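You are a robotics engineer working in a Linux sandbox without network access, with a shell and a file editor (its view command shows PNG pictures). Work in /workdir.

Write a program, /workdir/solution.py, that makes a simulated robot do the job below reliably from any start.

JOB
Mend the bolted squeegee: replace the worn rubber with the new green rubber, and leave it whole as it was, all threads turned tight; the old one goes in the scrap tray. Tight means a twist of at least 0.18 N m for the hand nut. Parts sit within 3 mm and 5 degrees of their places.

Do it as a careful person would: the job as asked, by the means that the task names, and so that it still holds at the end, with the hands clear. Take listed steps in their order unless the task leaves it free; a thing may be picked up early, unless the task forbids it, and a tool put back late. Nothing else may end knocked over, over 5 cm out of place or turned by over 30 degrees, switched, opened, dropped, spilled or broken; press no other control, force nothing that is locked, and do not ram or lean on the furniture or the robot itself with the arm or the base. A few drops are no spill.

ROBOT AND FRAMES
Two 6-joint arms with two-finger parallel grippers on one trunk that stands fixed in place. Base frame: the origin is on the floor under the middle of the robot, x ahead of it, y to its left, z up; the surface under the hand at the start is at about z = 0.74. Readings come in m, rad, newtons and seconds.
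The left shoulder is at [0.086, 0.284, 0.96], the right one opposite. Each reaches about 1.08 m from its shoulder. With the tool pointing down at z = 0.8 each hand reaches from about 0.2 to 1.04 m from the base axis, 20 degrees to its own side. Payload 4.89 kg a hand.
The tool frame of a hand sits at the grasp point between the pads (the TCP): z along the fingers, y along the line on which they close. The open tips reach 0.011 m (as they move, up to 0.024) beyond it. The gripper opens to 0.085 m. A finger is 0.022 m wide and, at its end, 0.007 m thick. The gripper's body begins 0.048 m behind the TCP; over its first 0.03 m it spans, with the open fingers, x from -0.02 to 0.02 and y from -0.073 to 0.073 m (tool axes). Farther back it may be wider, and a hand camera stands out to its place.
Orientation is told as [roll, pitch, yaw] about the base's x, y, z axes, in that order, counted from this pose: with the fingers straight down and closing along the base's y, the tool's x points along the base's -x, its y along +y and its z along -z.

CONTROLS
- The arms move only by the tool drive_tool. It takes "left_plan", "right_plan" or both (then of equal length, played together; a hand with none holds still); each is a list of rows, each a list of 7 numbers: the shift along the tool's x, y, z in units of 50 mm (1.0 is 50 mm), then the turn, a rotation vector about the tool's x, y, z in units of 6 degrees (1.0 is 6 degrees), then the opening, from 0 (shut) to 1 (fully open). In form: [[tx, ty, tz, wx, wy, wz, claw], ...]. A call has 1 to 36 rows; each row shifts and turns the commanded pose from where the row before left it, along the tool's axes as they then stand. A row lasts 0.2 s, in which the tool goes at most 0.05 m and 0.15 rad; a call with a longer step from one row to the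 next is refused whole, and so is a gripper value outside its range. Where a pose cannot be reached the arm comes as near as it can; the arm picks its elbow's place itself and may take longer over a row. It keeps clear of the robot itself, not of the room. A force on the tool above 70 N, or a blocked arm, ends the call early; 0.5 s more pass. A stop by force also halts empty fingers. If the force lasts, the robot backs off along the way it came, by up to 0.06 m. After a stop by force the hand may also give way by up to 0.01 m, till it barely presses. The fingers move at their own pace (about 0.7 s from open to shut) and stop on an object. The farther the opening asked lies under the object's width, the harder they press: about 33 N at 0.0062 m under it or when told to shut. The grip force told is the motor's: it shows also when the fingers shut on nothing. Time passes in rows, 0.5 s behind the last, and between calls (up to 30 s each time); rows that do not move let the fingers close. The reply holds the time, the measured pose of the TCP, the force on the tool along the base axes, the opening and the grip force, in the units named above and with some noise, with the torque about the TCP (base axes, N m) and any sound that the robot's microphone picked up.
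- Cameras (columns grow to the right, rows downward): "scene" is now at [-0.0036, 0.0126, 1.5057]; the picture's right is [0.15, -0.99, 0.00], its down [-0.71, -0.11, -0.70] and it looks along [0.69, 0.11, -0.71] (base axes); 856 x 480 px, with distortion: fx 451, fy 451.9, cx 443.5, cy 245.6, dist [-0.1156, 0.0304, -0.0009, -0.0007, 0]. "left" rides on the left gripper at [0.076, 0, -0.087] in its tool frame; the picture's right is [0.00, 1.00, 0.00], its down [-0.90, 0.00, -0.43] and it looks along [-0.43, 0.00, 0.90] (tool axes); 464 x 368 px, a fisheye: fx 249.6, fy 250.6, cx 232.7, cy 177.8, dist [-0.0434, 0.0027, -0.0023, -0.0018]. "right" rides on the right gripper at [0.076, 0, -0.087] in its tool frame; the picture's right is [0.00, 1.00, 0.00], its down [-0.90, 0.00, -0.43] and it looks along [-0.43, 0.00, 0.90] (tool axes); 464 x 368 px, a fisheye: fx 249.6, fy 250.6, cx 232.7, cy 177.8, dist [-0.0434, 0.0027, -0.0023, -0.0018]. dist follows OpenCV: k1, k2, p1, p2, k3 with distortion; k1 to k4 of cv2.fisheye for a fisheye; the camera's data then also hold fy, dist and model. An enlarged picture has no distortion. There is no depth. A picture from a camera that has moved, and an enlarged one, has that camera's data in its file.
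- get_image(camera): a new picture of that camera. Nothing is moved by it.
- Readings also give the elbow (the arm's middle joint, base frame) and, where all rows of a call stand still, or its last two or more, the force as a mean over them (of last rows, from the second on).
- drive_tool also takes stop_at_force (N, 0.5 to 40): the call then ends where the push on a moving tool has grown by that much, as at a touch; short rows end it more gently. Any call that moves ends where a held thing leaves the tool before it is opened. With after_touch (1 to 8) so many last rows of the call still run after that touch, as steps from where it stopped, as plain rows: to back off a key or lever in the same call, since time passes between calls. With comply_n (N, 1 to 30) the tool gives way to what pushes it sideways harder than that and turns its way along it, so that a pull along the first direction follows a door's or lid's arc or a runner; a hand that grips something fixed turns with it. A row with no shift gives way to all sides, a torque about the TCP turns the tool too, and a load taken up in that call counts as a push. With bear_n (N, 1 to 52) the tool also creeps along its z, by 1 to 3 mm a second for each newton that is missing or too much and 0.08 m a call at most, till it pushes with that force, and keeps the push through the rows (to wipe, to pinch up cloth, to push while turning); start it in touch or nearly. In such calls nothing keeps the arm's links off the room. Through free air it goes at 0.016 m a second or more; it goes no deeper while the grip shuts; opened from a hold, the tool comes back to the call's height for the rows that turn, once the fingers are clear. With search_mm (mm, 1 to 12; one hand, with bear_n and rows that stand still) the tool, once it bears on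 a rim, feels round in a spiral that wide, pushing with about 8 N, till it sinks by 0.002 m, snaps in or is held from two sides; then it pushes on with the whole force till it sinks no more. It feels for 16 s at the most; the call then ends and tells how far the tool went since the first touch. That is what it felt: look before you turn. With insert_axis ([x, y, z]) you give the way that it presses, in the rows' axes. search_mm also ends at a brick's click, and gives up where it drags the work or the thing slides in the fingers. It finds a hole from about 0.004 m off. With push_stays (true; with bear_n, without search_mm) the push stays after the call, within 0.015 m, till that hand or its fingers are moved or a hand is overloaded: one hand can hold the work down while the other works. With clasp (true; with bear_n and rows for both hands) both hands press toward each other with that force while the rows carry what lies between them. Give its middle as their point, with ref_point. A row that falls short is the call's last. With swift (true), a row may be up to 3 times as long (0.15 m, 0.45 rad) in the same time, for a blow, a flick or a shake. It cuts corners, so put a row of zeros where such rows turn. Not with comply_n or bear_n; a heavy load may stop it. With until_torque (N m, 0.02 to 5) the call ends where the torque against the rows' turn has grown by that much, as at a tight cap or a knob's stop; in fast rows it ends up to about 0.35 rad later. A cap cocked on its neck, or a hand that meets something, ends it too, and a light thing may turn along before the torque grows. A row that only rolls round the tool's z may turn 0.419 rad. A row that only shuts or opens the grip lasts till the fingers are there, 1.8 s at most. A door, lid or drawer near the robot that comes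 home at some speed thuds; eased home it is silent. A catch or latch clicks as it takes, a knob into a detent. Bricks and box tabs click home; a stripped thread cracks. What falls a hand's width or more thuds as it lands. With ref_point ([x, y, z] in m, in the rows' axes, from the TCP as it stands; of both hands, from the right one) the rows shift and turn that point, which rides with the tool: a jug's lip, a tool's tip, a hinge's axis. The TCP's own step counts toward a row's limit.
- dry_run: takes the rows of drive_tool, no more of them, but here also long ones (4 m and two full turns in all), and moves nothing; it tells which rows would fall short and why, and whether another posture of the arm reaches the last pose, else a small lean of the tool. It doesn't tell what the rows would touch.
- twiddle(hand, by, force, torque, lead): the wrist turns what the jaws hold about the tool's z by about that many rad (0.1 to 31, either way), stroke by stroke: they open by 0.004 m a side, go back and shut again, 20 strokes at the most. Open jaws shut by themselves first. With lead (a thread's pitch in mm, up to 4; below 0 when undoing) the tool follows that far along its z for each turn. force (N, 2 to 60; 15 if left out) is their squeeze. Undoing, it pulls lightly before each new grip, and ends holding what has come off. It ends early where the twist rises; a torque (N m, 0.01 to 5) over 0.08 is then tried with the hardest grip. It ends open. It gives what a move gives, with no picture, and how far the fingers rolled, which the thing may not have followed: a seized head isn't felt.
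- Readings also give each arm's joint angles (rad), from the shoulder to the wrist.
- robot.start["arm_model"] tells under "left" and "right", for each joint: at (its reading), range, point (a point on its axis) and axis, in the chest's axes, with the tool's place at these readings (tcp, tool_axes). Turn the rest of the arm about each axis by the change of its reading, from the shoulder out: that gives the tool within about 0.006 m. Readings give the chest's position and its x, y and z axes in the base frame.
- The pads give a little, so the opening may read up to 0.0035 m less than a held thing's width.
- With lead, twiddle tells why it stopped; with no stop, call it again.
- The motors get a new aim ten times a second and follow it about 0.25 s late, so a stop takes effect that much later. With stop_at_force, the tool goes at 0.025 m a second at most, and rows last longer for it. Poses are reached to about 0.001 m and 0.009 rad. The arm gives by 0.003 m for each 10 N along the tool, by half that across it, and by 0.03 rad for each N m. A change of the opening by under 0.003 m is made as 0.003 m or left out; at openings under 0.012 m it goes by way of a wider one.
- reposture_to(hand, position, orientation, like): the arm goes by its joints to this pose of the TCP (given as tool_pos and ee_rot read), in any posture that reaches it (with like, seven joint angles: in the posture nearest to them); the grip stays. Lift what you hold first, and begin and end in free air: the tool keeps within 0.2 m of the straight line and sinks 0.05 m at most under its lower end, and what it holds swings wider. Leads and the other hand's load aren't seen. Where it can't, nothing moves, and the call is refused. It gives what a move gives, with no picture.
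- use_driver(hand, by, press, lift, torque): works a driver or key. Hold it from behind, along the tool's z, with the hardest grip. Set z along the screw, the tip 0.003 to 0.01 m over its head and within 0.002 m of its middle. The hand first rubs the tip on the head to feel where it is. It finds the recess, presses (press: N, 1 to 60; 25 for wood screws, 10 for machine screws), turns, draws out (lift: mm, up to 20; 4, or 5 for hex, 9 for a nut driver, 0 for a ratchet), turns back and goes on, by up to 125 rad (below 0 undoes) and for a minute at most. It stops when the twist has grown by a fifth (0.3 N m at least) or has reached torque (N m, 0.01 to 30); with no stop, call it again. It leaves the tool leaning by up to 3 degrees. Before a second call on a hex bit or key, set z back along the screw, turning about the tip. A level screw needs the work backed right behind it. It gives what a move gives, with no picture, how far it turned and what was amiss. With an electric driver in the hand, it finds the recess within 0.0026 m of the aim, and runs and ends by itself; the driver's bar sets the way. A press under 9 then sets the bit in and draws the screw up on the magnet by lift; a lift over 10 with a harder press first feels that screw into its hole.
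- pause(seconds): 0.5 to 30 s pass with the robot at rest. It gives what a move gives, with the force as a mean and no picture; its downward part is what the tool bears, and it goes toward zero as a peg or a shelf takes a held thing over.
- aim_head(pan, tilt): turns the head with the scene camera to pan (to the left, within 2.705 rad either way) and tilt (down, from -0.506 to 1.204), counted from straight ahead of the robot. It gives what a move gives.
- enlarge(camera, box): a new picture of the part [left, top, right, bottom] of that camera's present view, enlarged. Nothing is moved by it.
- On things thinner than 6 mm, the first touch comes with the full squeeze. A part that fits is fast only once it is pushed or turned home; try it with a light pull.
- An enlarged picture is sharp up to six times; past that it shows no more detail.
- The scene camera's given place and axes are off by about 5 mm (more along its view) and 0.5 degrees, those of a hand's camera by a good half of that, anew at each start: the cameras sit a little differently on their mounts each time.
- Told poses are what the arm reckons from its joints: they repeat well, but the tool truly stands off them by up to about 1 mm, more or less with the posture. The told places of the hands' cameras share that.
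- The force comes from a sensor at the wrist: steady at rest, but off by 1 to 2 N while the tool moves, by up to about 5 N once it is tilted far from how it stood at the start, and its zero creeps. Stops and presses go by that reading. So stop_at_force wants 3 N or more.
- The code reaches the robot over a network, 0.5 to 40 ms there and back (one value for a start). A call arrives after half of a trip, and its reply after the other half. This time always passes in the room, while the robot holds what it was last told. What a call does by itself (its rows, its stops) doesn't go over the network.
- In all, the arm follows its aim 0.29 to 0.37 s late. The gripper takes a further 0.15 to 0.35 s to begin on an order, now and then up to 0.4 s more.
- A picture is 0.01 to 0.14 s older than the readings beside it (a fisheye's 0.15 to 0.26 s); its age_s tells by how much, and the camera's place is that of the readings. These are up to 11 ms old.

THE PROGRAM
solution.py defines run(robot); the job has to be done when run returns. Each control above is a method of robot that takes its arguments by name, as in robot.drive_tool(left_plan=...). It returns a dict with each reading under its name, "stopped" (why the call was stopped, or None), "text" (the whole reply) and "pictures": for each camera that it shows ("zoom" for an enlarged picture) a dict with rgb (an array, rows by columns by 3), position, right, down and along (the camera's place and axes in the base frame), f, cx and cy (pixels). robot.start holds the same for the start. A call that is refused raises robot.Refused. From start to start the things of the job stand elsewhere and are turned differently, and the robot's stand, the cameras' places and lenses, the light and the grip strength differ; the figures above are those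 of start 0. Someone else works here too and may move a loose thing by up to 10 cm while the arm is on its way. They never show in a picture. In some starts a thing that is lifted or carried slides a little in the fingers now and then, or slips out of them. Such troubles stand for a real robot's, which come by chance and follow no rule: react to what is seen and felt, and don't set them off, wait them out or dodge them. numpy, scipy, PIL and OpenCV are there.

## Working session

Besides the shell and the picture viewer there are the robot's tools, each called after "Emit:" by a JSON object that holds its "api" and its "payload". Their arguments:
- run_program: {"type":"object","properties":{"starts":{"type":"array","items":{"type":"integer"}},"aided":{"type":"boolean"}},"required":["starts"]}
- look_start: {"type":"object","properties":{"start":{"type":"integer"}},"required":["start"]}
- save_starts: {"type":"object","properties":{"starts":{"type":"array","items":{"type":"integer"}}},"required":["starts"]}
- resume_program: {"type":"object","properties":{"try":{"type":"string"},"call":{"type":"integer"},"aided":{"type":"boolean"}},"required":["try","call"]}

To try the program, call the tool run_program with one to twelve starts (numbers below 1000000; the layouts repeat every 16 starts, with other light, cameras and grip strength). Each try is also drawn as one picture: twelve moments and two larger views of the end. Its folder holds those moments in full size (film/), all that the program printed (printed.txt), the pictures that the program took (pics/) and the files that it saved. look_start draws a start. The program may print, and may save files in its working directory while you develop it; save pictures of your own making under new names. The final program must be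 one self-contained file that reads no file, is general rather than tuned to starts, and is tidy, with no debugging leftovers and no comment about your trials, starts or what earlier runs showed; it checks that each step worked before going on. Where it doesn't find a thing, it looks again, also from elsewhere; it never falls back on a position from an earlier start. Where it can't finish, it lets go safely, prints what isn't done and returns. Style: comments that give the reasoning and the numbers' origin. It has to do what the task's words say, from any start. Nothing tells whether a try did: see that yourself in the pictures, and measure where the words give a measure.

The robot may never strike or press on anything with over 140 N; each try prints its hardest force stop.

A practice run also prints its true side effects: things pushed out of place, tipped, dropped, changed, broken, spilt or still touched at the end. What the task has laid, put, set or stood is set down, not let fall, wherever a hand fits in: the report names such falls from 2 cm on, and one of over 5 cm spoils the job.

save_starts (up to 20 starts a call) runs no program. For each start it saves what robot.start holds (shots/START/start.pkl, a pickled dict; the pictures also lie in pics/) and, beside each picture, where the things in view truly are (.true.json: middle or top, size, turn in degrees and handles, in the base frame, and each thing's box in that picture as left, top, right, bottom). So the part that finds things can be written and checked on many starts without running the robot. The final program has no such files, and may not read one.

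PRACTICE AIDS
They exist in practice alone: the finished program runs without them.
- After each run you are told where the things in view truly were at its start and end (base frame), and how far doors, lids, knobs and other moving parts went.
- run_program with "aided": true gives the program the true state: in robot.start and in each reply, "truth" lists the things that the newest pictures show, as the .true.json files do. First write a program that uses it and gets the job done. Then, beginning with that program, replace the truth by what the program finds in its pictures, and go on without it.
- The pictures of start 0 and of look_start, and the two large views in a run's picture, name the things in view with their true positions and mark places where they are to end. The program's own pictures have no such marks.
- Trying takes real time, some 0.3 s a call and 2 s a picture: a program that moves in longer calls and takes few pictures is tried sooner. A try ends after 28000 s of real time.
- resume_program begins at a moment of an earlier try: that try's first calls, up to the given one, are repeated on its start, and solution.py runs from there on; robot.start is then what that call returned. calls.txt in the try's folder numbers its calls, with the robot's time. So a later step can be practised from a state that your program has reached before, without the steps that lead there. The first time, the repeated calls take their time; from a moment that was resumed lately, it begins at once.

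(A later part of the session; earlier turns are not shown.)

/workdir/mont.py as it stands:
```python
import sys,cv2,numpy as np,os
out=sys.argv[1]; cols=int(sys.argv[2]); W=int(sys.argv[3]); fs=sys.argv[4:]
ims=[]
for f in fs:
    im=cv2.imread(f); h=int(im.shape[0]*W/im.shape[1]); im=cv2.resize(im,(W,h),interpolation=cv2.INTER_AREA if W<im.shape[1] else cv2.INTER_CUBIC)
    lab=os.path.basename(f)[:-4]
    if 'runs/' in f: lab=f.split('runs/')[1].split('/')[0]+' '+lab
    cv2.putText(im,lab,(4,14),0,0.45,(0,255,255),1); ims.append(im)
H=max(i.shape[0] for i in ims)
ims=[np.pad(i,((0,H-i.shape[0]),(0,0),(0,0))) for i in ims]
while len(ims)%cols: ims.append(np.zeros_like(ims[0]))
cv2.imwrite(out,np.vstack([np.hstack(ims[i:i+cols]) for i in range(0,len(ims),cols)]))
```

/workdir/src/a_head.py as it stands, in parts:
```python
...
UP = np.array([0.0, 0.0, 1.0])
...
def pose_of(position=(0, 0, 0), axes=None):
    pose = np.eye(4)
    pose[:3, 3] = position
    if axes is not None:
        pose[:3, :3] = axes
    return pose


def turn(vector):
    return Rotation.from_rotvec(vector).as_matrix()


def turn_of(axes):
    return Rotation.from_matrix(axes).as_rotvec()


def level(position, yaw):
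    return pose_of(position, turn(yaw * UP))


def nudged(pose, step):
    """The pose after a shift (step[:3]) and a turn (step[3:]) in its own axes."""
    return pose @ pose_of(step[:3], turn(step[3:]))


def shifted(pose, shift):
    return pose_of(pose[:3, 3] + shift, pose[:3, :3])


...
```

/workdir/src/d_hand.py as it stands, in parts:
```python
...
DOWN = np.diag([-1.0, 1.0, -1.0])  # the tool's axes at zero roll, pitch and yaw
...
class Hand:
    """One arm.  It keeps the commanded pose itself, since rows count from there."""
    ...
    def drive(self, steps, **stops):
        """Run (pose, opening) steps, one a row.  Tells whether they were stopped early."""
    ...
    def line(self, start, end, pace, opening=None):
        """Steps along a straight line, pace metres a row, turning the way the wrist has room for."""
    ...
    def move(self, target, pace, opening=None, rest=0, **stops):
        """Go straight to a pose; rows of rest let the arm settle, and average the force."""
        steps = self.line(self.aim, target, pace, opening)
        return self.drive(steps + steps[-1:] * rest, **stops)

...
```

View /tmp/m.jpg

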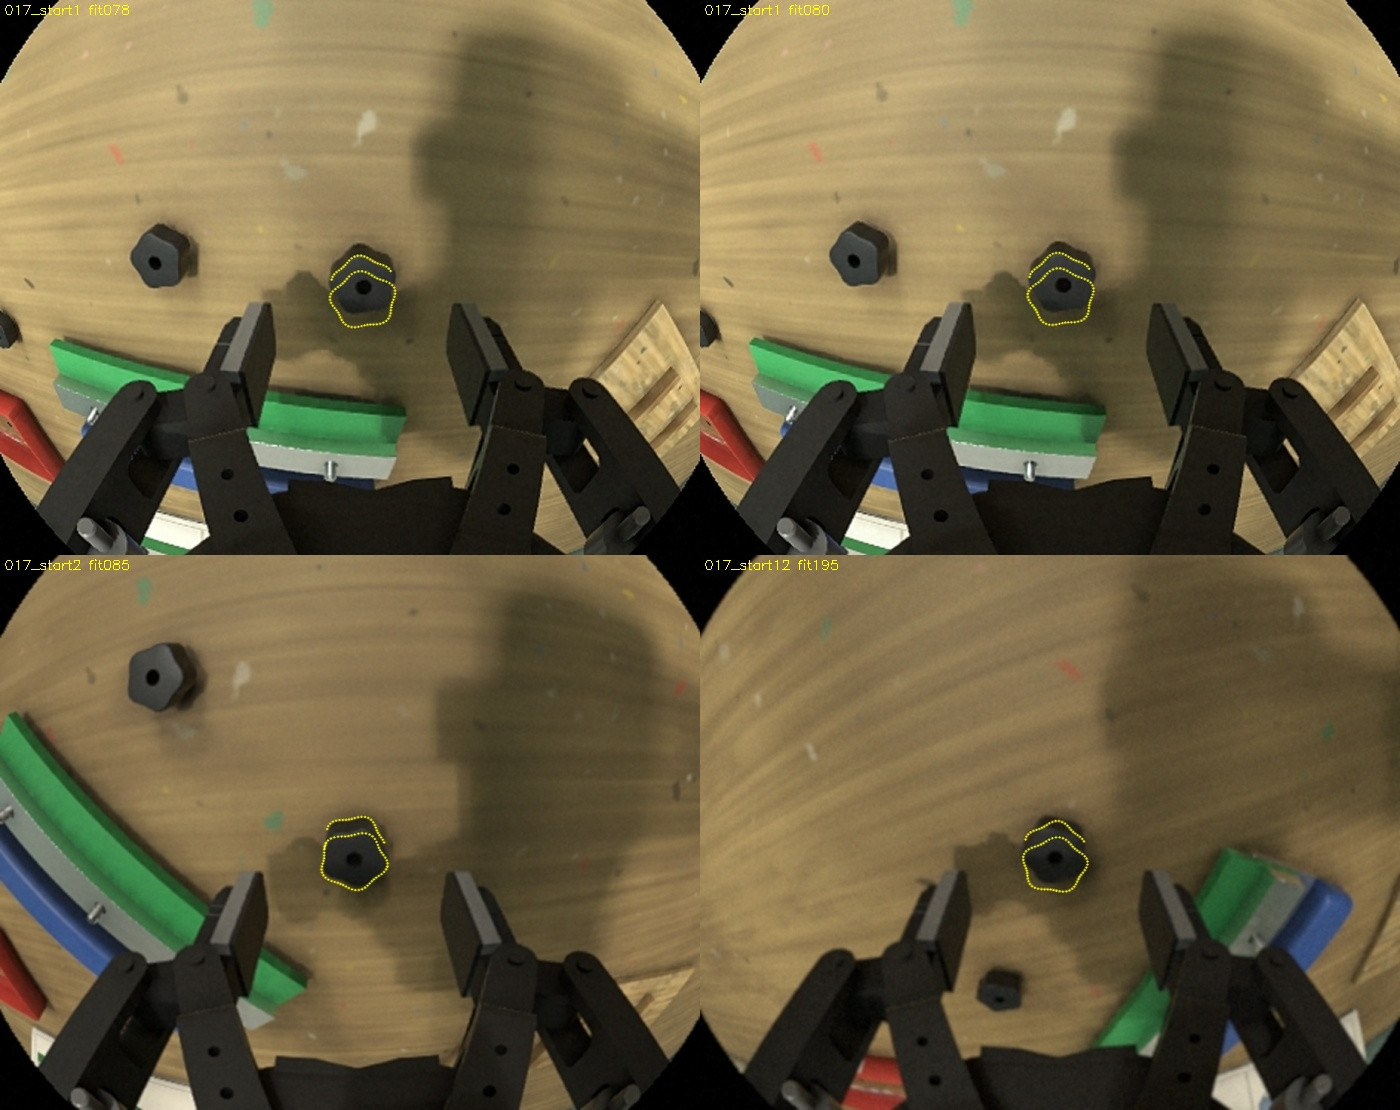

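```bash
cd /workdir && cat dev.py && ls runs/017_start1/pics | tail -20 && tail -30 runs/017_start1/calls.txt | cut -c1-200; grep -n "share\|miss\|sunk\|seated\|Look\|Once\|==" runs/017_start12/printed.txt | sed -n 30,200p | cut -c1-190 | head -120
```

```text
import json,cv2,numpy as np,glob,os
_src=''.join(open('/workdir/src/'+f).read() for f in sorted(os.listdir('/workdir/src')) if f.endswith('.py'))
exec(compile(_src,'solution','exec'))
np.set_printoptions(precision=2,suppress=True,linewidth=200)
def loadpic(path):
    c=json.load(open(path[:-4]+'.json')); c['rgb']=cv2.imread(path)[:,:,::-1].copy(); return c
_al=unit(np.array([-0.4306,0,0.9025])); MOUNT=pose_of([0.0763,0,-0.0867],np.array([[0,1,0],np.cross(_al,[0,1,0]),_al]).T)
def handview(path,gap,C=None):
    v=View(loadpic(path),C); v.tool=v.told@inv(MOUNT); v.screens=v.gripper=[(v.tool,b) for b in gripper_boxes(gap)]; return v
def placed(shape,shift):
    s=np.array(shift)*MM
    return [p._replace(points=p.points+s[:2],bottom=p.bottom+s[2],top=p.top+s[2],box=None if p.box is None else p.box+s) for p in shape]
def overlay(v,items,k=3,crop=None):
    im=cv2.resize(v.lens['rgb'][:,:,::-1],None,fx=k,fy=k,interpolation=cv2.INTER_CUBIC)
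    for shape,pose in items:
        px=edges(v,shape,pose).pixels
        for q in px: cv2.circle(im,(int(round((q[0]+.5)*k*16-8)),int(round((q[1]+.5)*k*16-8))),16,(0,255,255),-1,cv2.LINE_AA,4)
    return im

def DEBUG(*a,**k): pass
388_left.json
388_left.png
391_left.json
391_left.png
394_left.json
394_left.png
402_left.json
402_left.png
405_left.json
405_left.png
409_left.json
409_left.png
412_left.json
412_left.png
417_left.json
417_left.png
420_left.json
420_left.png
425_scene.json
425_scene.png
348 654.8 s drive_tool
349 657.6 s drive_tool
350 658.9 s drive_tool
351 660.6 s drive_tool
352 661.7 s drive_tool
353 662.6 s drive_tool
354 664.3 s drive_tool
355 664.3 s get_image
356 667.3 s drive_tool
357 669.0 s drive_tool
358 669.0 s get_image
359 671.4 s drive_tool
360 672.2 s drive_tool
361 673.9 s drive_tool
362 674.0 s get_image
363 675.5 s drive_tool
364 677.2 s drive_tool
365 677.2 s get_image
366 679.6 s drive_tool
367 682.3 s drive_tool
368 684.0 s drive_tool
369 684.0 s get_image
370 687.0 s drive_tool
371 688.7 s drive_tool
372 688.7 s get_image
373 691.6 s drive_tool
374 694.2 s drive_tool
375 695.9 s drive_tool
376 696.9 s aim_head
377 696.9 s get_image
56:  fit26 squeegee n1 share 1.00  [824.48 107.23 740.42] yaw -37.27 tilt 0.0
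58:  fit27 squeegee n1 share 1.00  [824.52 107.14 740.42] yaw -37.24 tilt 0.0
61:== take off the clamp bar 364.1
62:  fit28 squeegee n1 share 1.00  [825.27 107.58 740.42] yaw -36.99 tilt 0.0
63:  fit29 clamp bar n1 share 0.95 NOEND [824.95 106.85 787.26] yaw -37.07 tilt 0.1 held [-0.41  0.15 26.19] change [-0.27  0.19  0.  ] [ 0.02  0.18 -0.22]
64:== put the worn rubber in the scrap tray 393.5
65:  fit30 squeegee n1 share 1.00  [824.96 107.91 740.42] yaw -37.04 tilt 0.0
66:  fit31 worn rubber n1 share 0.72 NOEND [817.62  97.74 785.43] yaw -36.67 tilt 0.3 held [-0.38 -0.74 22.61] change [ 0.93 -0.74 -0.53] [-0.07 -0.25  0.26]
67:  fit32 worn rubber n1 share 0.92  [ 662.01 -120.7   740.42] yaw -90.28 tilt 0.0
68:  fit33 worn rubber n8 share 0.85  [ 660.08 -121.05  740.42] yaw -90.08 tilt 0.0
70:  fit34 worn rubber n2 share 0.93  [ 660.35 -121.02  740.15] yaw -90.12 tilt 0.9
71:  fit35 worn rubber n1 share 0.95 NOEND [ 659.96 -121.82  787.83] yaw -90.41 tilt 0.4 held [-0.26  1.01 21.16] change [-0.18 -1.02  1.19] [-0.4  -0.15 -0.17]
72:  fit36 scrap tray n1 share 0.43  [ 922.01 -210.19  740.42] yaw 84.31 tilt 0.0
73:Looking for the scrap tray.
74:  fit37 scrap tray n1 share 0.38  [ 901.5  -208.25  740.42] yaw 84.26 tilt 0.0
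75:Looking for the scrap tray.
76:  fit38 scrap tray n1 share 0.71  [ 901.5  -208.23  740.42] yaw 84.53 tilt 0.0
77:== put on the green rubber 430.1
78:  fit39 green rubber n2 share 0.98  [891.43 414.27 761.26] yaw 76.94 tilt 0.3
79:  fit40 green rubber n2 share 0.97  [891.52 414.17 760.88] yaw -103.05 tilt 0.3
80:  fit41 green rubber n1 share 0.85 NOEND [890.96 410.85 781.88] yaw -102.99 tilt 1.2 held [-1.38  0.34 25.2 ] change [ 3.23  0.33 -3.48] [ 0.04 -1.28  0.09]
81:  fit42 squeegee n1 share 1.00  [825.77 107.98 740.42] yaw -36.69 tilt 0.0
82:  fit43 green rubber n1 share 1.00 NOEND [818.21  99.37 788.6 ] yaw -36.91 tilt 0.2 held [-1.23  0.23 25.38] change [-0.15 -0.11 -0.17] [ 0.08 -0.05 -0.15]
83:  miss [[-0.92, -0.13, -0.12], [-0.92, -0.42, 0.19], [-0.92, -0.71, 0.5]]
84:  fit44 squeegee n1 share 1.00  [825.86 107.49 740.42] yaw -36.69 tilt 0.0
85:  fit45 green rubber n1 share 1.00 NOEND [819.04  99.02 788.32] yaw -36.92 tilt 0.3 held [-1.28  0.24 25.47] change [ 0.05  0.01 -0.09] [-0.11 -0.01  0.  ]
86:  miss [[-0.41, 0.43, -0.43], [-0.41, 0.14, -0.1], [-0.41, -0.15, 0.24]]
87:  fit46 squeegee n1 share 1.00  [825.65 107.45 740.42] yaw -36.72 tilt 0.0
88:  fit47 green rubber n1 share 0.90 NOEND [819.4   97.89 787.33] yaw -36.55 tilt 0.6 held [-1.96  0.21 26.12] change [ 0.67 -0.02 -0.67] [-0.52 -0.24 -0.14]
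89:  miss [[0.71, -0.63, -0.83], [0.71, -0.4, -1.09], [0.71, -0.18, -1.35]]
90:  fit48 squeegee n1 share 1.00  [825.94 107.55 740.42] yaw -36.69 tilt 0.0
91:  fit49 green rubber n1 share 1.00 NOEND [819.21  99.29 789.29] yaw -36.98 tilt 0.5 held [-1.45  0.17 25.52] change [-0.5  -0.05  0.61] [-0.22  0.16  0.06]
92:  miss [[-0.46, 0.74, 0.8], [-0.46, 0.36, 0.87], [-0.46, -0.02, 0.95]]
93:  fit50 squeegee n1 share 1.00  [825.74 107.16 740.42] yaw -36.75 tilt 0.0
94:  fit51 green rubber n1 share 1.00 NOEND [819.22  98.34 788.28] yaw -36.36 tilt 0.4 held [-1.49  0.25 25.48] change [0.05 0.08 0.05] [-0.12  0.1   0.12]
95:  miss [[0.05, -0.48, 0.29], [0.05, 0.04, -0.13], [0.05, 0.55, -0.56]]
96:  fit52 squeegee n1 share 1.00  [826.06 107.63 740.42] yaw -36.63 tilt 0.0
97:  fit53 green rubber n1 share 1.00 NOEND [819.43  98.81 788.37] yaw -36.96 tilt 0.2 held [-1.28  0.16 25.36] change [-0.21 -0.09  0.12] [-0.13 -0.11 -0.08]
98:  miss [[-0.06, 0.39, -0.32], [-0.06, -0.04, -0.04], [-0.06, -0.47, 0.23]]
99:  fit54 squeegee n1 share 1.00  [825.63 107.71 740.42] yaw -36.76 tilt 0.0
100:  fit55 green rubber n1 share 1.00 NOEND [819.76  98.71 787.69] yaw -36.45 tilt 0.2 held [-1.77  0.2  25.69] change [ 0.48  0.05 -0.34] [-0.12  0.05  0.  ]
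101:  miss [[0.68, -0.14, -0.9], [0.68, 0.28, -0.73], [0.68, 0.69, -0.56]]
102:  sunk 2.8262817002245866 [-0.3 -0.2 -0.7] stopped in row 12 (left hand): the force on the tool changed by as much as was asked; the commanded pose now lies on the row's line, as far alo
103:  fit56 squeegee n1 share 1.00  [825.76 107.65 740.42] yaw -36.68 tilt 0.0
104:  fit57 green rubber n1 share 1.00 NOEND [817.81  99.77 788.63] yaw -36.91 tilt 0.1 held [-1.29  0.1  25.27] change [-0.47 -0.11  0.42] [ 0.06 -0.06  0.01]
105:  miss [[-1.66, 0.22, 0.35], [-1.66, -0.08, 0.22], [-1.66, -0.37, 0.08]]
106:  fit58 squeegee n1 share 1.00  [825.72 107.58 740.42] yaw -36.71 tilt 0.0
107:  fit59 green rubber n1 share 1.00 NOEND [818.96  98.72 787.74] yaw -36.92 tilt 0.2 held [-1.46  0.16 25.45] change [ 0.17  0.07 -0.18] [-0.08 -0.09 -0.  ]
108:  miss [[-0.12, 0.13, -0.64], [-0.12, -0.14, -0.67], [-0.12, -0.41, -0.71]]
109:  fit60 squeegee n1 share 1.00  [825.73 107.74 740.42] yaw -36.68 tilt 0.0
110:  fit61 green rubber n1 share 1.00 NOEND [818.84  98.98 788.74] yaw -36.43 tilt 0.2 held [-1.53  0.13 25.43] change [ 0.07 -0.03  0.01] [-0.03  0.06 -0.02]
111:  miss [[-0.29, -0.48, 0.45], [-0.29, -0.15, 0.32], [-0.29, 0.17, 0.19]]
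112:  fit62 squeegee n1 share 1.00  [825.81 107.51 740.42] yaw -36.75 tilt 0.0
113:  fit63 green rubber n1 share 1.00 NOEND [819.17  98.93 788.59] yaw -36.81 tilt 0.3 held [-1.41  0.18 25.32] change [-0.11  0.05  0.12] [-0.1  -0.    0.06]
114:  miss [[-0.19, 0.22, 0.09], [-0.19, 0.15, 0.17], [-0.19, 0.07, 0.25]]
115:  sunk 2.9296250182042627 [-1.3  0.4  0.8] stopped in row 12 (left hand): the force on the tool changed by as much as was asked; the commanded pose now lies on the row's line, as far alo
116:  fit64 squeegee n1 share 1.00  [825.98 107.51 740.42] yaw -36.71 tilt 0.0
117:  fit65 green rubber n1 share 1.00 NOEND [817.71  97.74 788.6 ] yaw -36.73 tilt 0.3 held [-1.18  0.2  25.16] change [-0.23  0.02  0.17] [ 0.27 -0.19  0.06]
118:  miss [[-0.87, -0.85, 0.4], [-0.87, -0.89, 0.19], [-0.87, -0.92, -0.02]]
119:  fit66 squeegee n1 share 1.00  [825.71 107.38 740.42] yaw -36.73 tilt 0.0
120:  fit67 green rubber n1 share 1.00 NOEND [819.06  98.22 788.07] yaw -36.36 tilt 0.3 held [-1.69  0.18 25.5 ] change [ 0.5  -0.02 -0.36] [-0.15  0.09 -0.1 ]
121:  miss [[0.07, 0.09, -0.36], [0.07, 0.57, -0.34], [0.07, 1.05, -0.32]]
122:  fit68 squeegee n1 share 1.00  [825.85 107.66 740.42] yaw -36.64 tilt 0.0
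123:  fit69 green rubber n1 share 1.00 NOEND [818.29  98.52 788.15] yaw -36.75 tilt 0.2 held [-1.66  0.25 25.42] change [-0.03  0.07  0.09] [-0.01 -0.02  0.07]
124:  miss [[-0.69, 0.2, -0.08], [-0.69, 0.05, -0.26], [-0.69, -0.1, -0.45]]
125:  fit70 squeegee n1 share 1.00  [825.86 107.52 740.42] yaw -36.72 tilt 0.0
126:  fit71 green rubber n1 share 1.00 NOEND [819.49  97.36 788.79] yaw -36.80 tilt 0.3 held [-1.39  0.15 25.36] change [-0.26 -0.1   0.06] [ 0.07  0.03 -0.03]
127:  miss [[0.89, 0.04, 0.2], [0.89, -0.06, 0.37], [0.89, -0.16, 0.55]]
128:  fit72 squeegee n1 share 1.00  [825.91 107.81 740.42] yaw -36.66 tilt 0.0
129:  fit73 green rubber n1 share 1.00 NOEND [818.24  98.77 788.85] yaw -36.76 tilt 0.3 held [-1.55  0.26 25.45] change [ 0.16  0.12 -0.1 ] [ 0.13 -0.02  0.03]
130:  miss [[-0.83, 0.2, 0.59], [-0.83, 0.07, 0.43], [-0.83, -0.06, 0.27]]
131:  fit74 squeegee n1 share 1.00  [825.62 107.44 740.42] yaw -36.77 tilt 0.0
132:  fit75 green rubber n1 share 1.00 NOEND [819.03  98.46 788.08] yaw -36.80 tilt 0.1 held [-1.3   0.19 25.26] change [-0.25 -0.08  0.2 ] [ 0.2   0.04 -0.02]
133:  miss [[0.02, 0.79, -0.48], [0.02, 0.76, -0.34], [0.02, 0.72, -0.2]]
134:  fit76 squeegee n1 share 1.00  [825.72 107.56 740.42] yaw -36.68 tilt 0.0
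135:  fit77 green rubber n1 share 1.00 NOEND [818.36  97.16 788.12] yaw -36.85 tilt 0.3 held [-1.51  0.13 25.53] change [ 0.21 -0.06 -0.27] [-0.28 -0.08 -0.08]
136:  miss [[0.23, -0.61, -0.55], [0.23, -0.84, -0.3], [0.23, -1.06, -0.04]]
137:  sunk 2.5970779978332637 [-0.7  0.1  0.6] stopped in row 12 (left hand): the force on the tool changed by as much as was asked; the commanded pose now lies on the row's line, as far alo
138:  fit78 squeegee n1 share 1.00  [825.75 107.64 740.42] yaw -36.73 tilt 0.0
139:  fit79 green rubber n1 share 1.00 NOEND [818.46  98.52 788.1 ] yaw -36.21 tilt 0.5 held [-1.26  0.26 25.24] change [-0.24  0.13  0.29] [ 0.23 -0.01  0.15]
140:  miss [[-0.93, -2.06, 0.35], [-0.94, -1.38, -0.32], [-0.94, -0.71, -0.99]]
141:  fit80 squeegee n1 share 1.00  [826.02 107.81 740.42] yaw -36.71 tilt 0.0
142:  fit81 green rubber n1 share 1.00 NOEND [820.78  99.56 788.39] yaw -36.77 tilt 0.2 held [-1.32  0.25 25.26] change [ 0.06 -0.01 -0.02] [ 0.02  0.   -0.05]
143:  miss [[0.19, 0.61, -0.29], [0.19, 0.54, -0.03], [0.19, 0.47, 0.23]]
144:  fit82 squeegee n1 share 1.00  [825.7  107.72 740.42] yaw -36.67 tilt 0.0
145:  fit83 green rubber n1 share 1.00 NOEND [819.62  99.46 788.46] yaw -36.86 tilt 0.2 held [-1.42  0.15 25.38] change [ 0.1  -0.1  -0.12] [-0.05 -0.02 -0.1 ]
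146:  miss [[-0.49, 0.28, -0.24], [-0.49, 0.03, 0.05], [-0.49, -0.22, 0.33]]
147:  fit84 squeegee n1 share 1.00  [825.92 107.64 740.42] yaw -36.73 tilt 0.0
148:  fit85 green rubber n1 share 1.00 NOEND [820.83  98.47 788.6 ] yaw -36.73 tilt 0.2 held [-1.6   0.27 25.51] change [ 0.17  0.12 -0.13] [ 0.1  -0.03  0.13]
149:  miss [[0.85, -0.12, 0.39], [0.85, -0.12, 0.18], [0.85, -0.11, -0.03]]
150:  fit86 squeegee n1 share 1.00  [825.81 107.58 740.42] yaw -36.75 tilt 0.0
151:  fit87 green rubber n1 share 1.00 NOEND [819.56  99.77 788.39] yaw -36.72 tilt 0.6 held [-1.26  0.32 25.17] change [-0.33  0.04  0.34] [0.06 0.04 0.02]
152:  miss [[-0.88, 0.25, 0.11], [-0.88, 0.29, -0.02], [-0.88, 0.33, -0.15]]
153:  fit88 squeegee n1 share 1.00  [825.84 107.44 740.42] yaw -36.76 tilt 0.0
154:  fit89 green rubber n1 share 1.00 NOEND [820.23  98.77 788.87] yaw -36.79 tilt 0.2 held [-1.14  0.16 25.09] change [-0.11 -0.16  0.08] [ 0.25 -0.03 -0.08]
155:  miss [[0.15, 0.01, 0.73], [0.15, -0.02, 0.46], [0.15, -0.05, 0.18]]
156:  sunk 2.444130010081147 [ 0.   0.2 -0.6] stopped in row 12 (left hand): the force on the tool changed by as much as was asked; the commanded pose now lies on the row's line, as far alon
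157:  fit90 squeegee n1 share 1.00  [825.88 107.88 740.42] yaw -36.74 tilt 0.0
158:  fit91 green rubber n1 share 1.00 NOEND [818.81  98.44 788.41] yaw -36.87 tilt 0.1 held [-1.54  0.24 25.51] change [ 0.38  0.08 -0.43] [-0.24 -0.08 -0.05]
159:  miss [[0.86, -0.46, -0.11], [0.86, -0.64, -0.01], [0.86, -0.81, 0.09]]
160:  fit92 squeegee n1 share 1.00  [825.93 107.68 740.42] yaw -36.66 tilt 0.0
161:  fit93 green rubber n1 share 1.00 NOEND [818.68  99.3  788.5 ] yaw -36.78 tilt 0.2 held [-1.65  0.26 25.51] change [0.11 0.02 0.  ] [-0.03  0.06  0.08]
162:  miss [[0.07, 0.27, 0.07], [0.07, 0.11, 0.08], [0.07, -0.05, 0.09]]
163:  sunk 2.219361421547217 [-0.3  0.6 -0.9] stopped in row 12 (left hand): the force on the tool changed by as much as was asked; the commanded pose now lies on the row's line, as far alon
164:  fit94 squeegee n1 share 1.00  [825.99 107.53 740.42] yaw -36.69 tilt 0.0
165:  fit95 green rubber n1 share 1.00 NOEND [818.75  97.55 788.4 ] yaw -36.30 tilt 0.3 held [-1.36  0.21 25.34] change [-0.28 -0.05  0.18] [-0.04 -0.15 -0.03]
166:  miss [[-0.61, -1.36, -0.24], [-0.61, -0.85, -0.01], [-0.61, -0.33, 0.22]]
167:  fit96 squeegee n1 share 1.00  [826.13 107.37 740.42] yaw -36.70 tilt 0.0
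168:  fit97 green rubber n1 share 1.00 NOEND [819.93  97.7  788.29] yaw -36.75 tilt 0.5 held [-1.24  0.23 25.3 ] change [-0.12  0.02  0.04] [0.25 0.02 0.06]
169:  miss [[0.05, 0.1, 0.04], [0.05, 0.03, -0.12], [0.05, -0.04, -0.29]]
170:  sunk 2.4243686266552933 [-1.   0.3  0.3] stopped in row 12 (left hand): the force on the tool changed by as much as was asked; the commanded pose now lies on the row's line, as far alo
171:  fit98 squeegee n1 share 1.00  [825.89 107.5  740.42] yaw -36.75 tilt 0.0
172:  fit99 green rubber n1 share 1.00 NOEND [819.14  98.6  788.41] yaw -36.86 tilt 0.5 held [-1.46  0.2  25.38] change [ 0.22 -0.03 -0.09] [-0.22 -0.16 -0.1 ]
173:  miss [[0.15, -0.9, 0.13], [0.15, -1.04, -0.01], [0.15, -1.18, -0.14]]
174:  fit100 squeegee n1 share 1.00  [825.94 107.55 740.42] yaw -36.66 tilt 0.0
175:  fit101 green rubber n1 share 1.00 NOEND [820.19  99.78 788.66] yaw -36.77 tilt 0.3 held [-1.25  0.23 25.21] change [-0.21  0.03  0.18] [0.13 0.06 0.07]
176:  miss [[0.26, 0.6, 0.3], [0.26, 0.46, 0.24], [0.26, 0.32, 0.18]]
177:  fit102 squeegee n1 share 1.00  [825.69 107.64 740.42] yaw -36.75 tilt 0.0
178:  fit103 green rubber n1 share 1.00 NOEND [819.31  99.07 787.72] yaw -36.78 tilt 0.4 held [-1.53  0.25 25.45] change [ 0.27  0.01 -0.25] [-0.08 -0.01 -0.01]
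179:  miss [[0.25, -0.52, -0.48], [0.25, -0.56, -0.7], [0.25, -0.59, -0.91]]
```

```bash
cd /workdir && for s in 1 2 5 12; do echo "--- $s"; grep -B1 "sunk" runs/017_start$s/printed.txt | grep -v "^--" | cut -c1-110; grep "Once\|Look\|mount" runs/017_start$s/printed.txt; done; python3 mont.py /tmp/m.jpg 2 900 runs/017_start12/fit062.jpg runs/017_start12/fit063.jpg runs/017_start1/fit063.jpg runs/017_start1/fit064.jpg
```

```text
--- 1
  miss [[-0.19, 0.65, -0.73], [-0.2, 0.42, -0.35], [-0.2, 0.19, 0.03]]
  sunk 1.5500455975149263 [ 0.2  0.1 -0.6] stopped in row 12 (left hand): the force on the tool changed by as 
  miss [[0.27, 0.09, -0.06], [0.27, 0.03, -0.32], [0.27, -0.03, -0.58]]
  sunk 6.32182954969418 [ 0.2 -0.1 -0.5] None
  miss [[-0.09, 0.06, 0.24], [-0.09, -0.11, 0.64], [-0.09, -0.28, 1.03]]
  sunk 5.562738465469397 [ 0.5 -0.3 -1.3] None
mount [ 76.33  -0.2  -86.97] [-3.33  2.91  1.98] [-0.39 -0.03 -0.03]
mount [ 76.3   -0.06 -86.59] [0.09 1.04 2.34] [0.02 0.17 0.1 ]
Looking for the scrap tray.
Looking for the scrap tray.
Looking for the hand nut 1.
Looking for the hand nut 1.
Looking for the hand nut 1.
--- 2
  miss [[1.74, -1.06, 0.08], [1.74, -0.77, -0.11], [1.74, -0.49, -0.3]]
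  sunk 1.1056325475594653 [ 0.7  0.  -0.5] stopped in row 12 (left hand): the force on the tool changed by as 
  miss [[0.15, 0.06, 0.11], [0.15, -0.08, -0.35], [0.14, -0.22, -0.81]]
  sunk 5.748749359615668 [ 0.6  0.5 -1.1] None
  miss [[0.16, -0.02, -0.06], [0.16, 0.07, -0.38], [0.16, 0.16, -0.69]]
  sunk 7.376035129122882 [ 0.1  0.3 -1.3] None
mount [ 76.41  -0.01 -86.88] [-0.88 -0.29  3.92] [-0.   -0.07 -0.03]
mount [ 76.41   0.05 -86.53] [-0.52 -3.26  7.48] [-0.32  0.39 -0.11]
Looking for the scrap tray.
Looking for the scrap tray.
Looking for the hand nut 1.
Looking for the hand nut 1.
Looking for the hand nut 1.
--- 5
  miss [[0.37, 0.39, 0.47], [0.37, 0.21, 0.09], [0.37, 0.02, -0.29]]
  sunk 6.406797455531521 [ 0.2  0.4 -0.9] None
  miss [[-0.68, 0.02, -0.14], [-0.68, 0.15, -0.19], [-0.68, 0.29, -0.23]]
  sunk 7.785415054840761 [ 0.1  0.2 -1.6] None
mount [ 76.34  -0.14 -86.84] [-0.92  2.44  1.25] [-0.24 -0.02 -0.27]
mount [ 76.2    0.   -86.51] [-1.81 -1.38 -3.36] [-0.16  0.31 -0.08]
Looking for the scrap tray.
Looking for the scrap tray.
Looking for the hand nut 1.
Looking for the hand nut 1.
Looking for the hand nut 1.
--- 12
  miss [[0.68, -0.14, -0.9], [0.68, 0.28, -0.73], [0.68, 0.69, -0.56]]
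  sunk 2.8262817002245866 [-0.3 -0.2 -0.7] stopped in row 12 (left hand): the force on the tool changed by as 
  miss [[-0.19, 0.22, 0.09], [-0.19, 0.15, 0.17], [-0.19, 0.07, 0.25]]
  sunk 2.9296250182042627 [-1.3  0.4  0.8] stopped in row 12 (left hand): the force on the tool changed by as 
  miss [[0.23, -0.61, -0.55], [0.23, -0.84, -0.3], [0.23, -1.06, -0.04]]
  sunk 2.5970779978332637 [-0.7  0.1  0.6] stopped in row 12 (left hand): the force on the tool changed by as 
  miss [[0.15, 0.01, 0.73], [0.15, -0.02, 0.46], [0.15, -0.05, 0.18]]
  sunk 2.444130010081147 [ 0.   0.2 -0.6] stopped in row 12 (left hand): the force on the tool changed by as m
  miss [[0.07, 0.27, 0.07], [0.07, 0.11, 0.08], [0.07, -0.05, 0.09]]
  sunk 2.219361421547217 [-0.3  0.6 -0.9] stopped in row 12 (left hand): the force on the tool changed by as m
  miss [[0.05, 0.1, 0.04], [0.05, 0.03, -0.12], [0.05, -0.04, -0.29]]
  sunk 2.4243686266552933 [-1.   0.3  0.3] stopped in row 12 (left hand): the force on the tool changed by as 
  miss [[-0.23, -0.16, 0.22], [-0.23, -0.37, -0.01], [-0.23, -0.58, -0.25]]
  sunk 2.212351875346963 [-0.7  0.6 -0.2] stopped in row 12 (left hand): the force on the tool changed by as m
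  miss [[0.39, 0.47, 0.09], [0.39, 0.26, -0.04], [0.39, 0.05, -0.17]]
  sunk 2.041711547552394 [-0.4  0.2 -1.7] stopped in row 11 (left hand): the force on the tool changed by as m
  miss [[-0.52, 0.4, -0.95], [-0.52, 0.34, -0.65], [-0.52, 0.28, -0.34]]
  sunk 3.048210084399483 [-0.3 -0.1 -1.5] stopped in row 12 (left hand): the force on the tool changed by as m
  miss [[0.19, -0.01, 0.04], [0.19, 0.28, -0.08], [0.19, 0.57, -0.2]]
  sunk 0.2804253886479202 [-0.5  0.3  0.6] stopped in row 11 (left hand): the force on the tool changed by as 
  miss [[0.35, 0.64, -0.49], [0.35, 0.42, -0.27], [0.35, 0.2, -0.04]]
  sunk 0.9674505403473033 [-1.2  0.2  0.4] stopped in row 12 (left hand): the force on the tool changed by as 
  miss [[0.04, -0.26, -0.02], [0.04, -0.27, 0.05], [0.04, -0.28, 0.13]]
  sunk 6.9464207268657985 [-0.5 -0.2 -1.4] None
  miss [[-0.2, -0.14, 0.55], [-0.2, -0.15, 0.02], [-0.21, -0.16, -0.51]]
  sunk 5.781234123571566 [-0.3  0.  -1.8] None
mount [ 76.35  -0.09 -86.92] [-0.89 -0.49 -0.51] [-0.11  0.03  0.02]
mount [ 76.32   0.11 -86.64] [ 2.5  -2.29  3.08] [-0.16  0.16 -0.11]
Looking for the scrap tray.
Looking for the scrap tray.
Once more: the green rubber does not go onto the studs.
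Once more: the green rubber has shifted in the fingers.
Looking for the hand nut 1.
Looking for the hand nut 1.
Looking for the hand nut 1.
```

View /tmp/m.jpg

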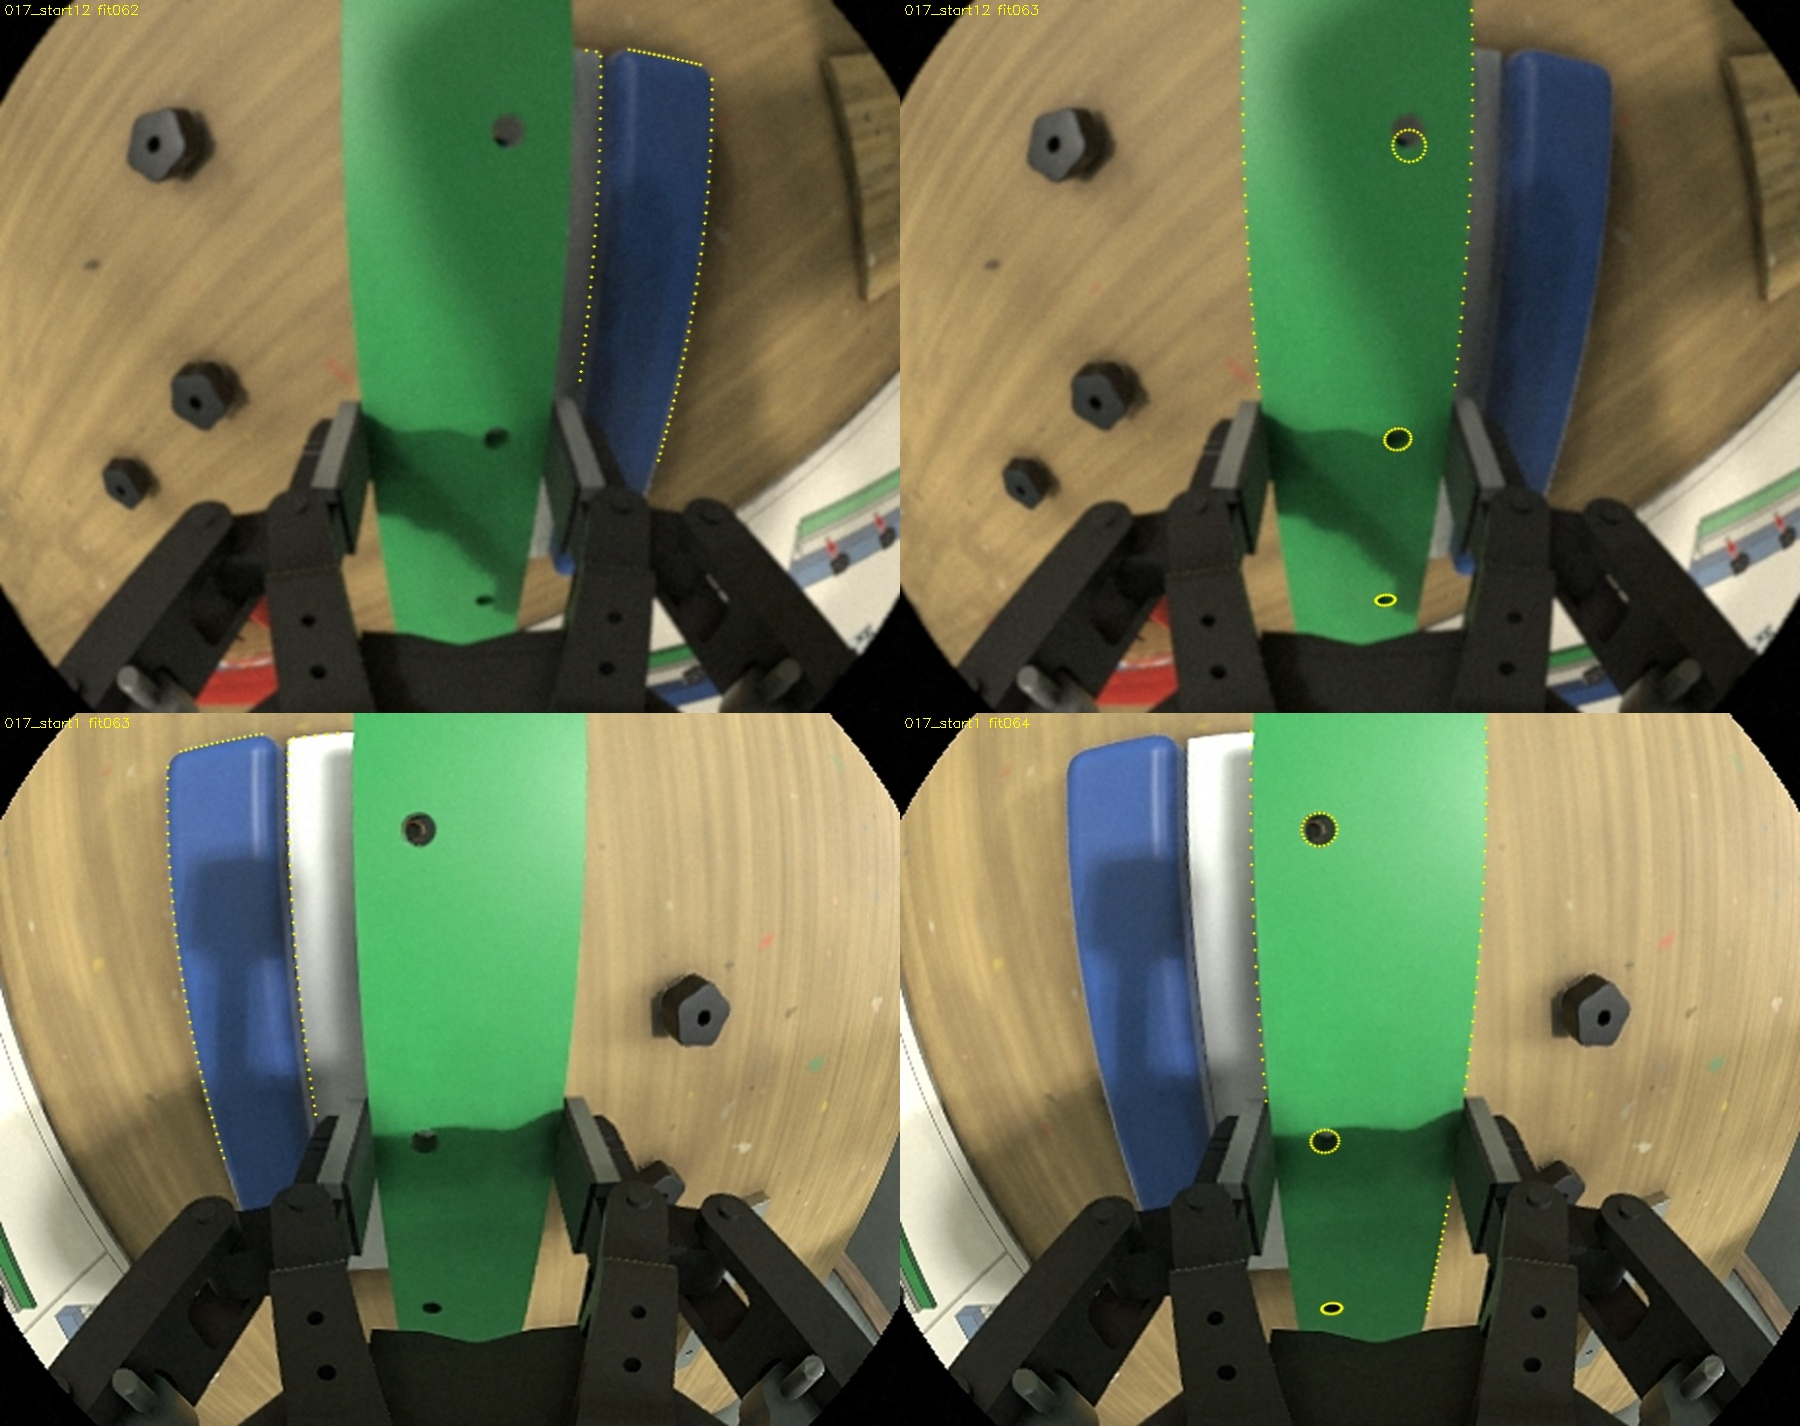

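```bash
cd /workdir && cat src/a_head.py src/b_shapes.py src/c_vision.py src/d_hand.py > solution.py && cat >> solution.py <<'EOF'
np.set_printoptions(precision=2, suppress=True, linewidth=200)
def run(robot):
    h = Hand(robot, "left")
    P = level([0.78, 0.2, 0.86], 0.5) @ pose_of([0,0,0], DOWN)
    h.move(P, 0.03, rest=3)
    def rep(tag):
        D = h.pose[:3,3]-h.aim[:3,3]
        print(tag, "err", D*1000, np.degrees(turn_of(h.pose[:3,:3]@h.aim[:3,:3].T)), "abs", (h.pose[:3,3]-P[:3,3])*1000, np.array(h.reply["left_joint angles"]))
    rep("first")
    for i in range(3):
        h.move(P, 0.01, rest=3); rep("still")
    for i in range(5):
        h.move(shifted(P, 0.006*UP), 0.01); h.move(P, 0.003, rest=2); rep("updown2")
    for i in range(5):
        h.drive(h.line(P, shifted(P, 0.006*UP), 0.01)+h.line(shifted(P, 0.006*UP), P, 0.003)+[(P,h.opening)]*2); rep("updown1")
    for i in range(5):
        Q = shifted(P, [0.004,0.004,0.006]); Q[:3,:3]=turn(0.03*UP)@Q[:3,:3]
        h.drive(h.line(P, Q, 0.01)+[(Q,h.opening)]*2+h.line(Q, P, 0.003)+[(P,h.opening)]*4); rep("diag")
    for i in range(8):
        h.move(shifted(h.aim, [0.0003,0,0]), 0.01, rest=2); rep("x+.3")
    for i in range(8):
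        h.move(shifted(h.aim, [-0.0003,0,0]), 0.01, rest=2); rep("x-.3")
    for i in range(8):
        h.move(shifted(h.aim, [0,0.0003,0]), 0.01, rest=2); rep("y+.3")
    for i in range(8):
        h.move(shifted(h.aim, [0,-0.0003,0]), 0.01, rest=2); rep("y-.3")
    for i in range(8):
        h.move(nudged(h.aim, [0,0,0,0,0,0.002]), 0.01, rest=2); rep("r+.11")
    for i in range(8):
        h.move(nudged(h.aim, [0,0,0,0,0,-0.002]), 0.01, rest=2); rep("r-.11")
    for i in range(8):
        h.move(shifted(h.aim, [0,0,-0.002]), 0.01, rest=1); rep("z-2")
    for i in range(4):
        h.move(shifted(h.aim, [0,0,0.012]), 0.01, rest=1); rep("z+12")
        h.move(shifted(h.aim, [0,0,-0.012]), 0.0016, stop_at_force=4); rep("z-12 slow")
EOF
```

```text
(no output)
```

Emit:
{"api": "run_program", "payload": {"starts": [1]}}

```text
start 1: the program ran to its end; ended at 129 s after 88 calls; force stops 0; side effects: none; picture: runs/018_start1/film.png
truly, at the start (base frame, m): squeegee handle middle [0.904, 0.218, 0.758], turned -98.0 degrees; green rubber middle [0.911, 0.569, 0.765], turned -123.0 degrees; clamp bar middle [0.876, 0.222, 0.76], turned -98.0 degrees; hand nut middle [0.886, 0.297, 0.773], turned -98.0 degrees; hand nut middle [0.876, 0.222, 0.773], turned -98.0 degrees; hand nut middle [0.866, 0.148, 0.773], turned -98.0 degrees; worn rubber middle [0.865, 0.224, 0.751], turned -98.0 degrees; scrap tray top [0.97, -0.127, 0.744], turned -90.0 degrees; spares board middle [0.911, 0.569, 0.75], turned -123.0 degrees; scrap tray middle [0.97, -0.127, 0.755], turned -90.0 degrees
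truly, at the end (base frame, m): squeegee handle middle [0.904, 0.218, 0.758], turned -98.0 degrees; green rubber middle [0.911, 0.569, 0.765], turned -123.0 degrees; clamp bar middle [0.876, 0.222, 0.76], turned -98.0 degrees; hand nut middle [0.886, 0.297, 0.773], turned -98.0 degrees; hand nut middle [0.876, 0.222, 0.773], turned -98.0 degrees; hand nut middle [0.866, 0.148, 0.773], turned -98.0 degrees; worn rubber middle [0.865, 0.224, 0.751], turned -98.0 degrees; scrap tray top [0.97, -0.127, 0.744], turned -90.0 degrees; squeegee leaflet middle [1.153, 0.232, 0.873], turned -92.0 degrees; scrap tray middle [0.97, -0.127, 0.755], turned -90.0 degrees; spares board middle [0.911, 0.569, 0.75], turned -123.0 degrees
 0.74 0.   1.28 2.02 1.57 0.61]
r-.11 err [-0.3  0.6  0.4] [0.05 0.15 0.06] abs [-0.3  0.6  0.4] [0.12 0.74 0.   1.28 2.02 1.57 0.61]
r-.11 err [-0.3  0.6  0.4] [ 0.05  0.15 -0.  ] abs [-0.3  0.6  0.4] [0.12 0.74 0.   1.28 2.02 1.57 0.61]
r-.11 err [-0.3  0.6  0.4] [ 0.05  0.15 -0.11] abs [-0.3  0.6  0.4] [0.12 0.74 0.   1.28 2.02 1.57 0.61]
r-.11 err [-0.3  0.6  0.4] [0.05 0.16 0.29] abs [-0.3  0.6  0.4] [0.12 0.74 0.   1.28 2.02 1.57 0.61]
r-.11 err [-0.3  0.6  0.4] [0.05 0.16 0.11] abs [-0.3  0.6  0.4] [0.12 0.74 0.   1.28 2.02 1.57 0.61]
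r-.11 err [-0.3  0.6  0.4] [ 0.05  0.16 -0.  ] abs [-0.3  0.6  0.4] [0.12 0.74 0.   1.28 2.02 1.57 0.61]
r-.11 err [-0.3  0.6  0.4] [ 0.05  0.16 -0.11] abs [-0.3  0.6  0.4] [0.12 0.74 0.   1.28 2.02 1.57 0.61]
r-.11 err [-0.3  0.6  0.4] [-0.    0.13  0.29] abs [-0.3  0.6  0.4] [0.12 0.74 0.   1.28 2.02 1.57 0.62]
z-2 err [-0.2  0.6  0.4] [-0.    0.13  0.29] abs [-0.2  0.6 -1.6] [0.12 0.74 0.   1.28 2.02 1.57 0.62]
z-2 err [-0.2  0.2  0.1] [-0.    0.13  0.29] abs [-0.2  0.2 -3.9] [0.12 0.75 0.   1.28 2.03 1.57 0.62]
z-2 err [-0.4  0.4  0.1] [-0.    0.13  0.29] abs [-0.4  0.4 -5.9] [0.12 0.75 0.   1.28 2.03 1.57 0.62]
z-2 err [-0.5  0.5  0. ] [-0.    0.13  0.29] abs [-0.5  0.5 -8. ] [0.12 0.75 0.   1.28 2.04 1.57 0.62]
z-2 err [-0.1  0.5  0.1] [-0.    0.13  0.29] abs [-0.1  0.5 -9.9] [0.12 0.76 0.   1.28 2.04 1.57 0.62]
z-2 err [-0.2  0.7  0.1] [-0.    0.13  0.29] abs [ -0.2   0.7 -11.9] [0.12 0.76 0.   1.29 2.04 1.57 0.62]
z-2 err [0.2 0.8 0.2] [0.05 0.16 0.34] abs [  0.2   0.8 -13.8] [0.12 0.76 0.   1.29 2.05 1.57 0.62]
z-2 err [0.  0.5 0.3] [0.05 0.16 0.23] abs [  0.    0.5 -15.7] [0.12 0.76 0.   1.29 2.05 1.57 0.62]
z+12 err [0.4 0.7 0.1] [0.05 0.16 0.23] abs [ 0.4  0.7 -3.9] [0.12 0.75 0.   1.28 2.03 1.57 0.62]
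z-12 slow err [0.2 0.4 0.6] [0.05 0.16 0.23] abs [  0.2   0.4 -15.4] [0.12 0.76 0.   1.29 2.05 1.57 0.62]
z+12 err [0.  0.5 0.6] [0.1  0.06 0.23] abs [ 0.   0.5 -3.4] [0.12 0.75 0.   1.28 2.03 1.57 0.62]
z-12 slow err [0.  0.6 0.4] [0.05 0.16 0.23] abs [  0.    0.6 -15.6] [0.12 0.76 0.   1.29 2.05 1.57 0.62]
z+12 err [0.1 0.7 0.3] [0.05 0.16 0.23] abs [ 0.1  0.7 -3.7] [0.12 0.75 0.   1.28 2.03 1.57 0.62]
z-12 slow err [0.3 0.3 0.2] [0.05 0.16 0.23] abs [  0.3   0.3 -15.8] [0.12 0.76 0.   1.29 2.05 1.57 0.62]
z+12 err [0.  0.5 0.1] [0.05 0.16 0.23] abs [ 0.   0.5 -3.9] [0.12 0.75 0.   1.28 2.03 1.57 0.62]
z-12 slow err [0.2 0.2 0.4] [0.05 0.16 0.23] abs [  0.2   0.2 -15.6] [0.12 0.76 0.   1.29 2.05 1.57 0.62]
```

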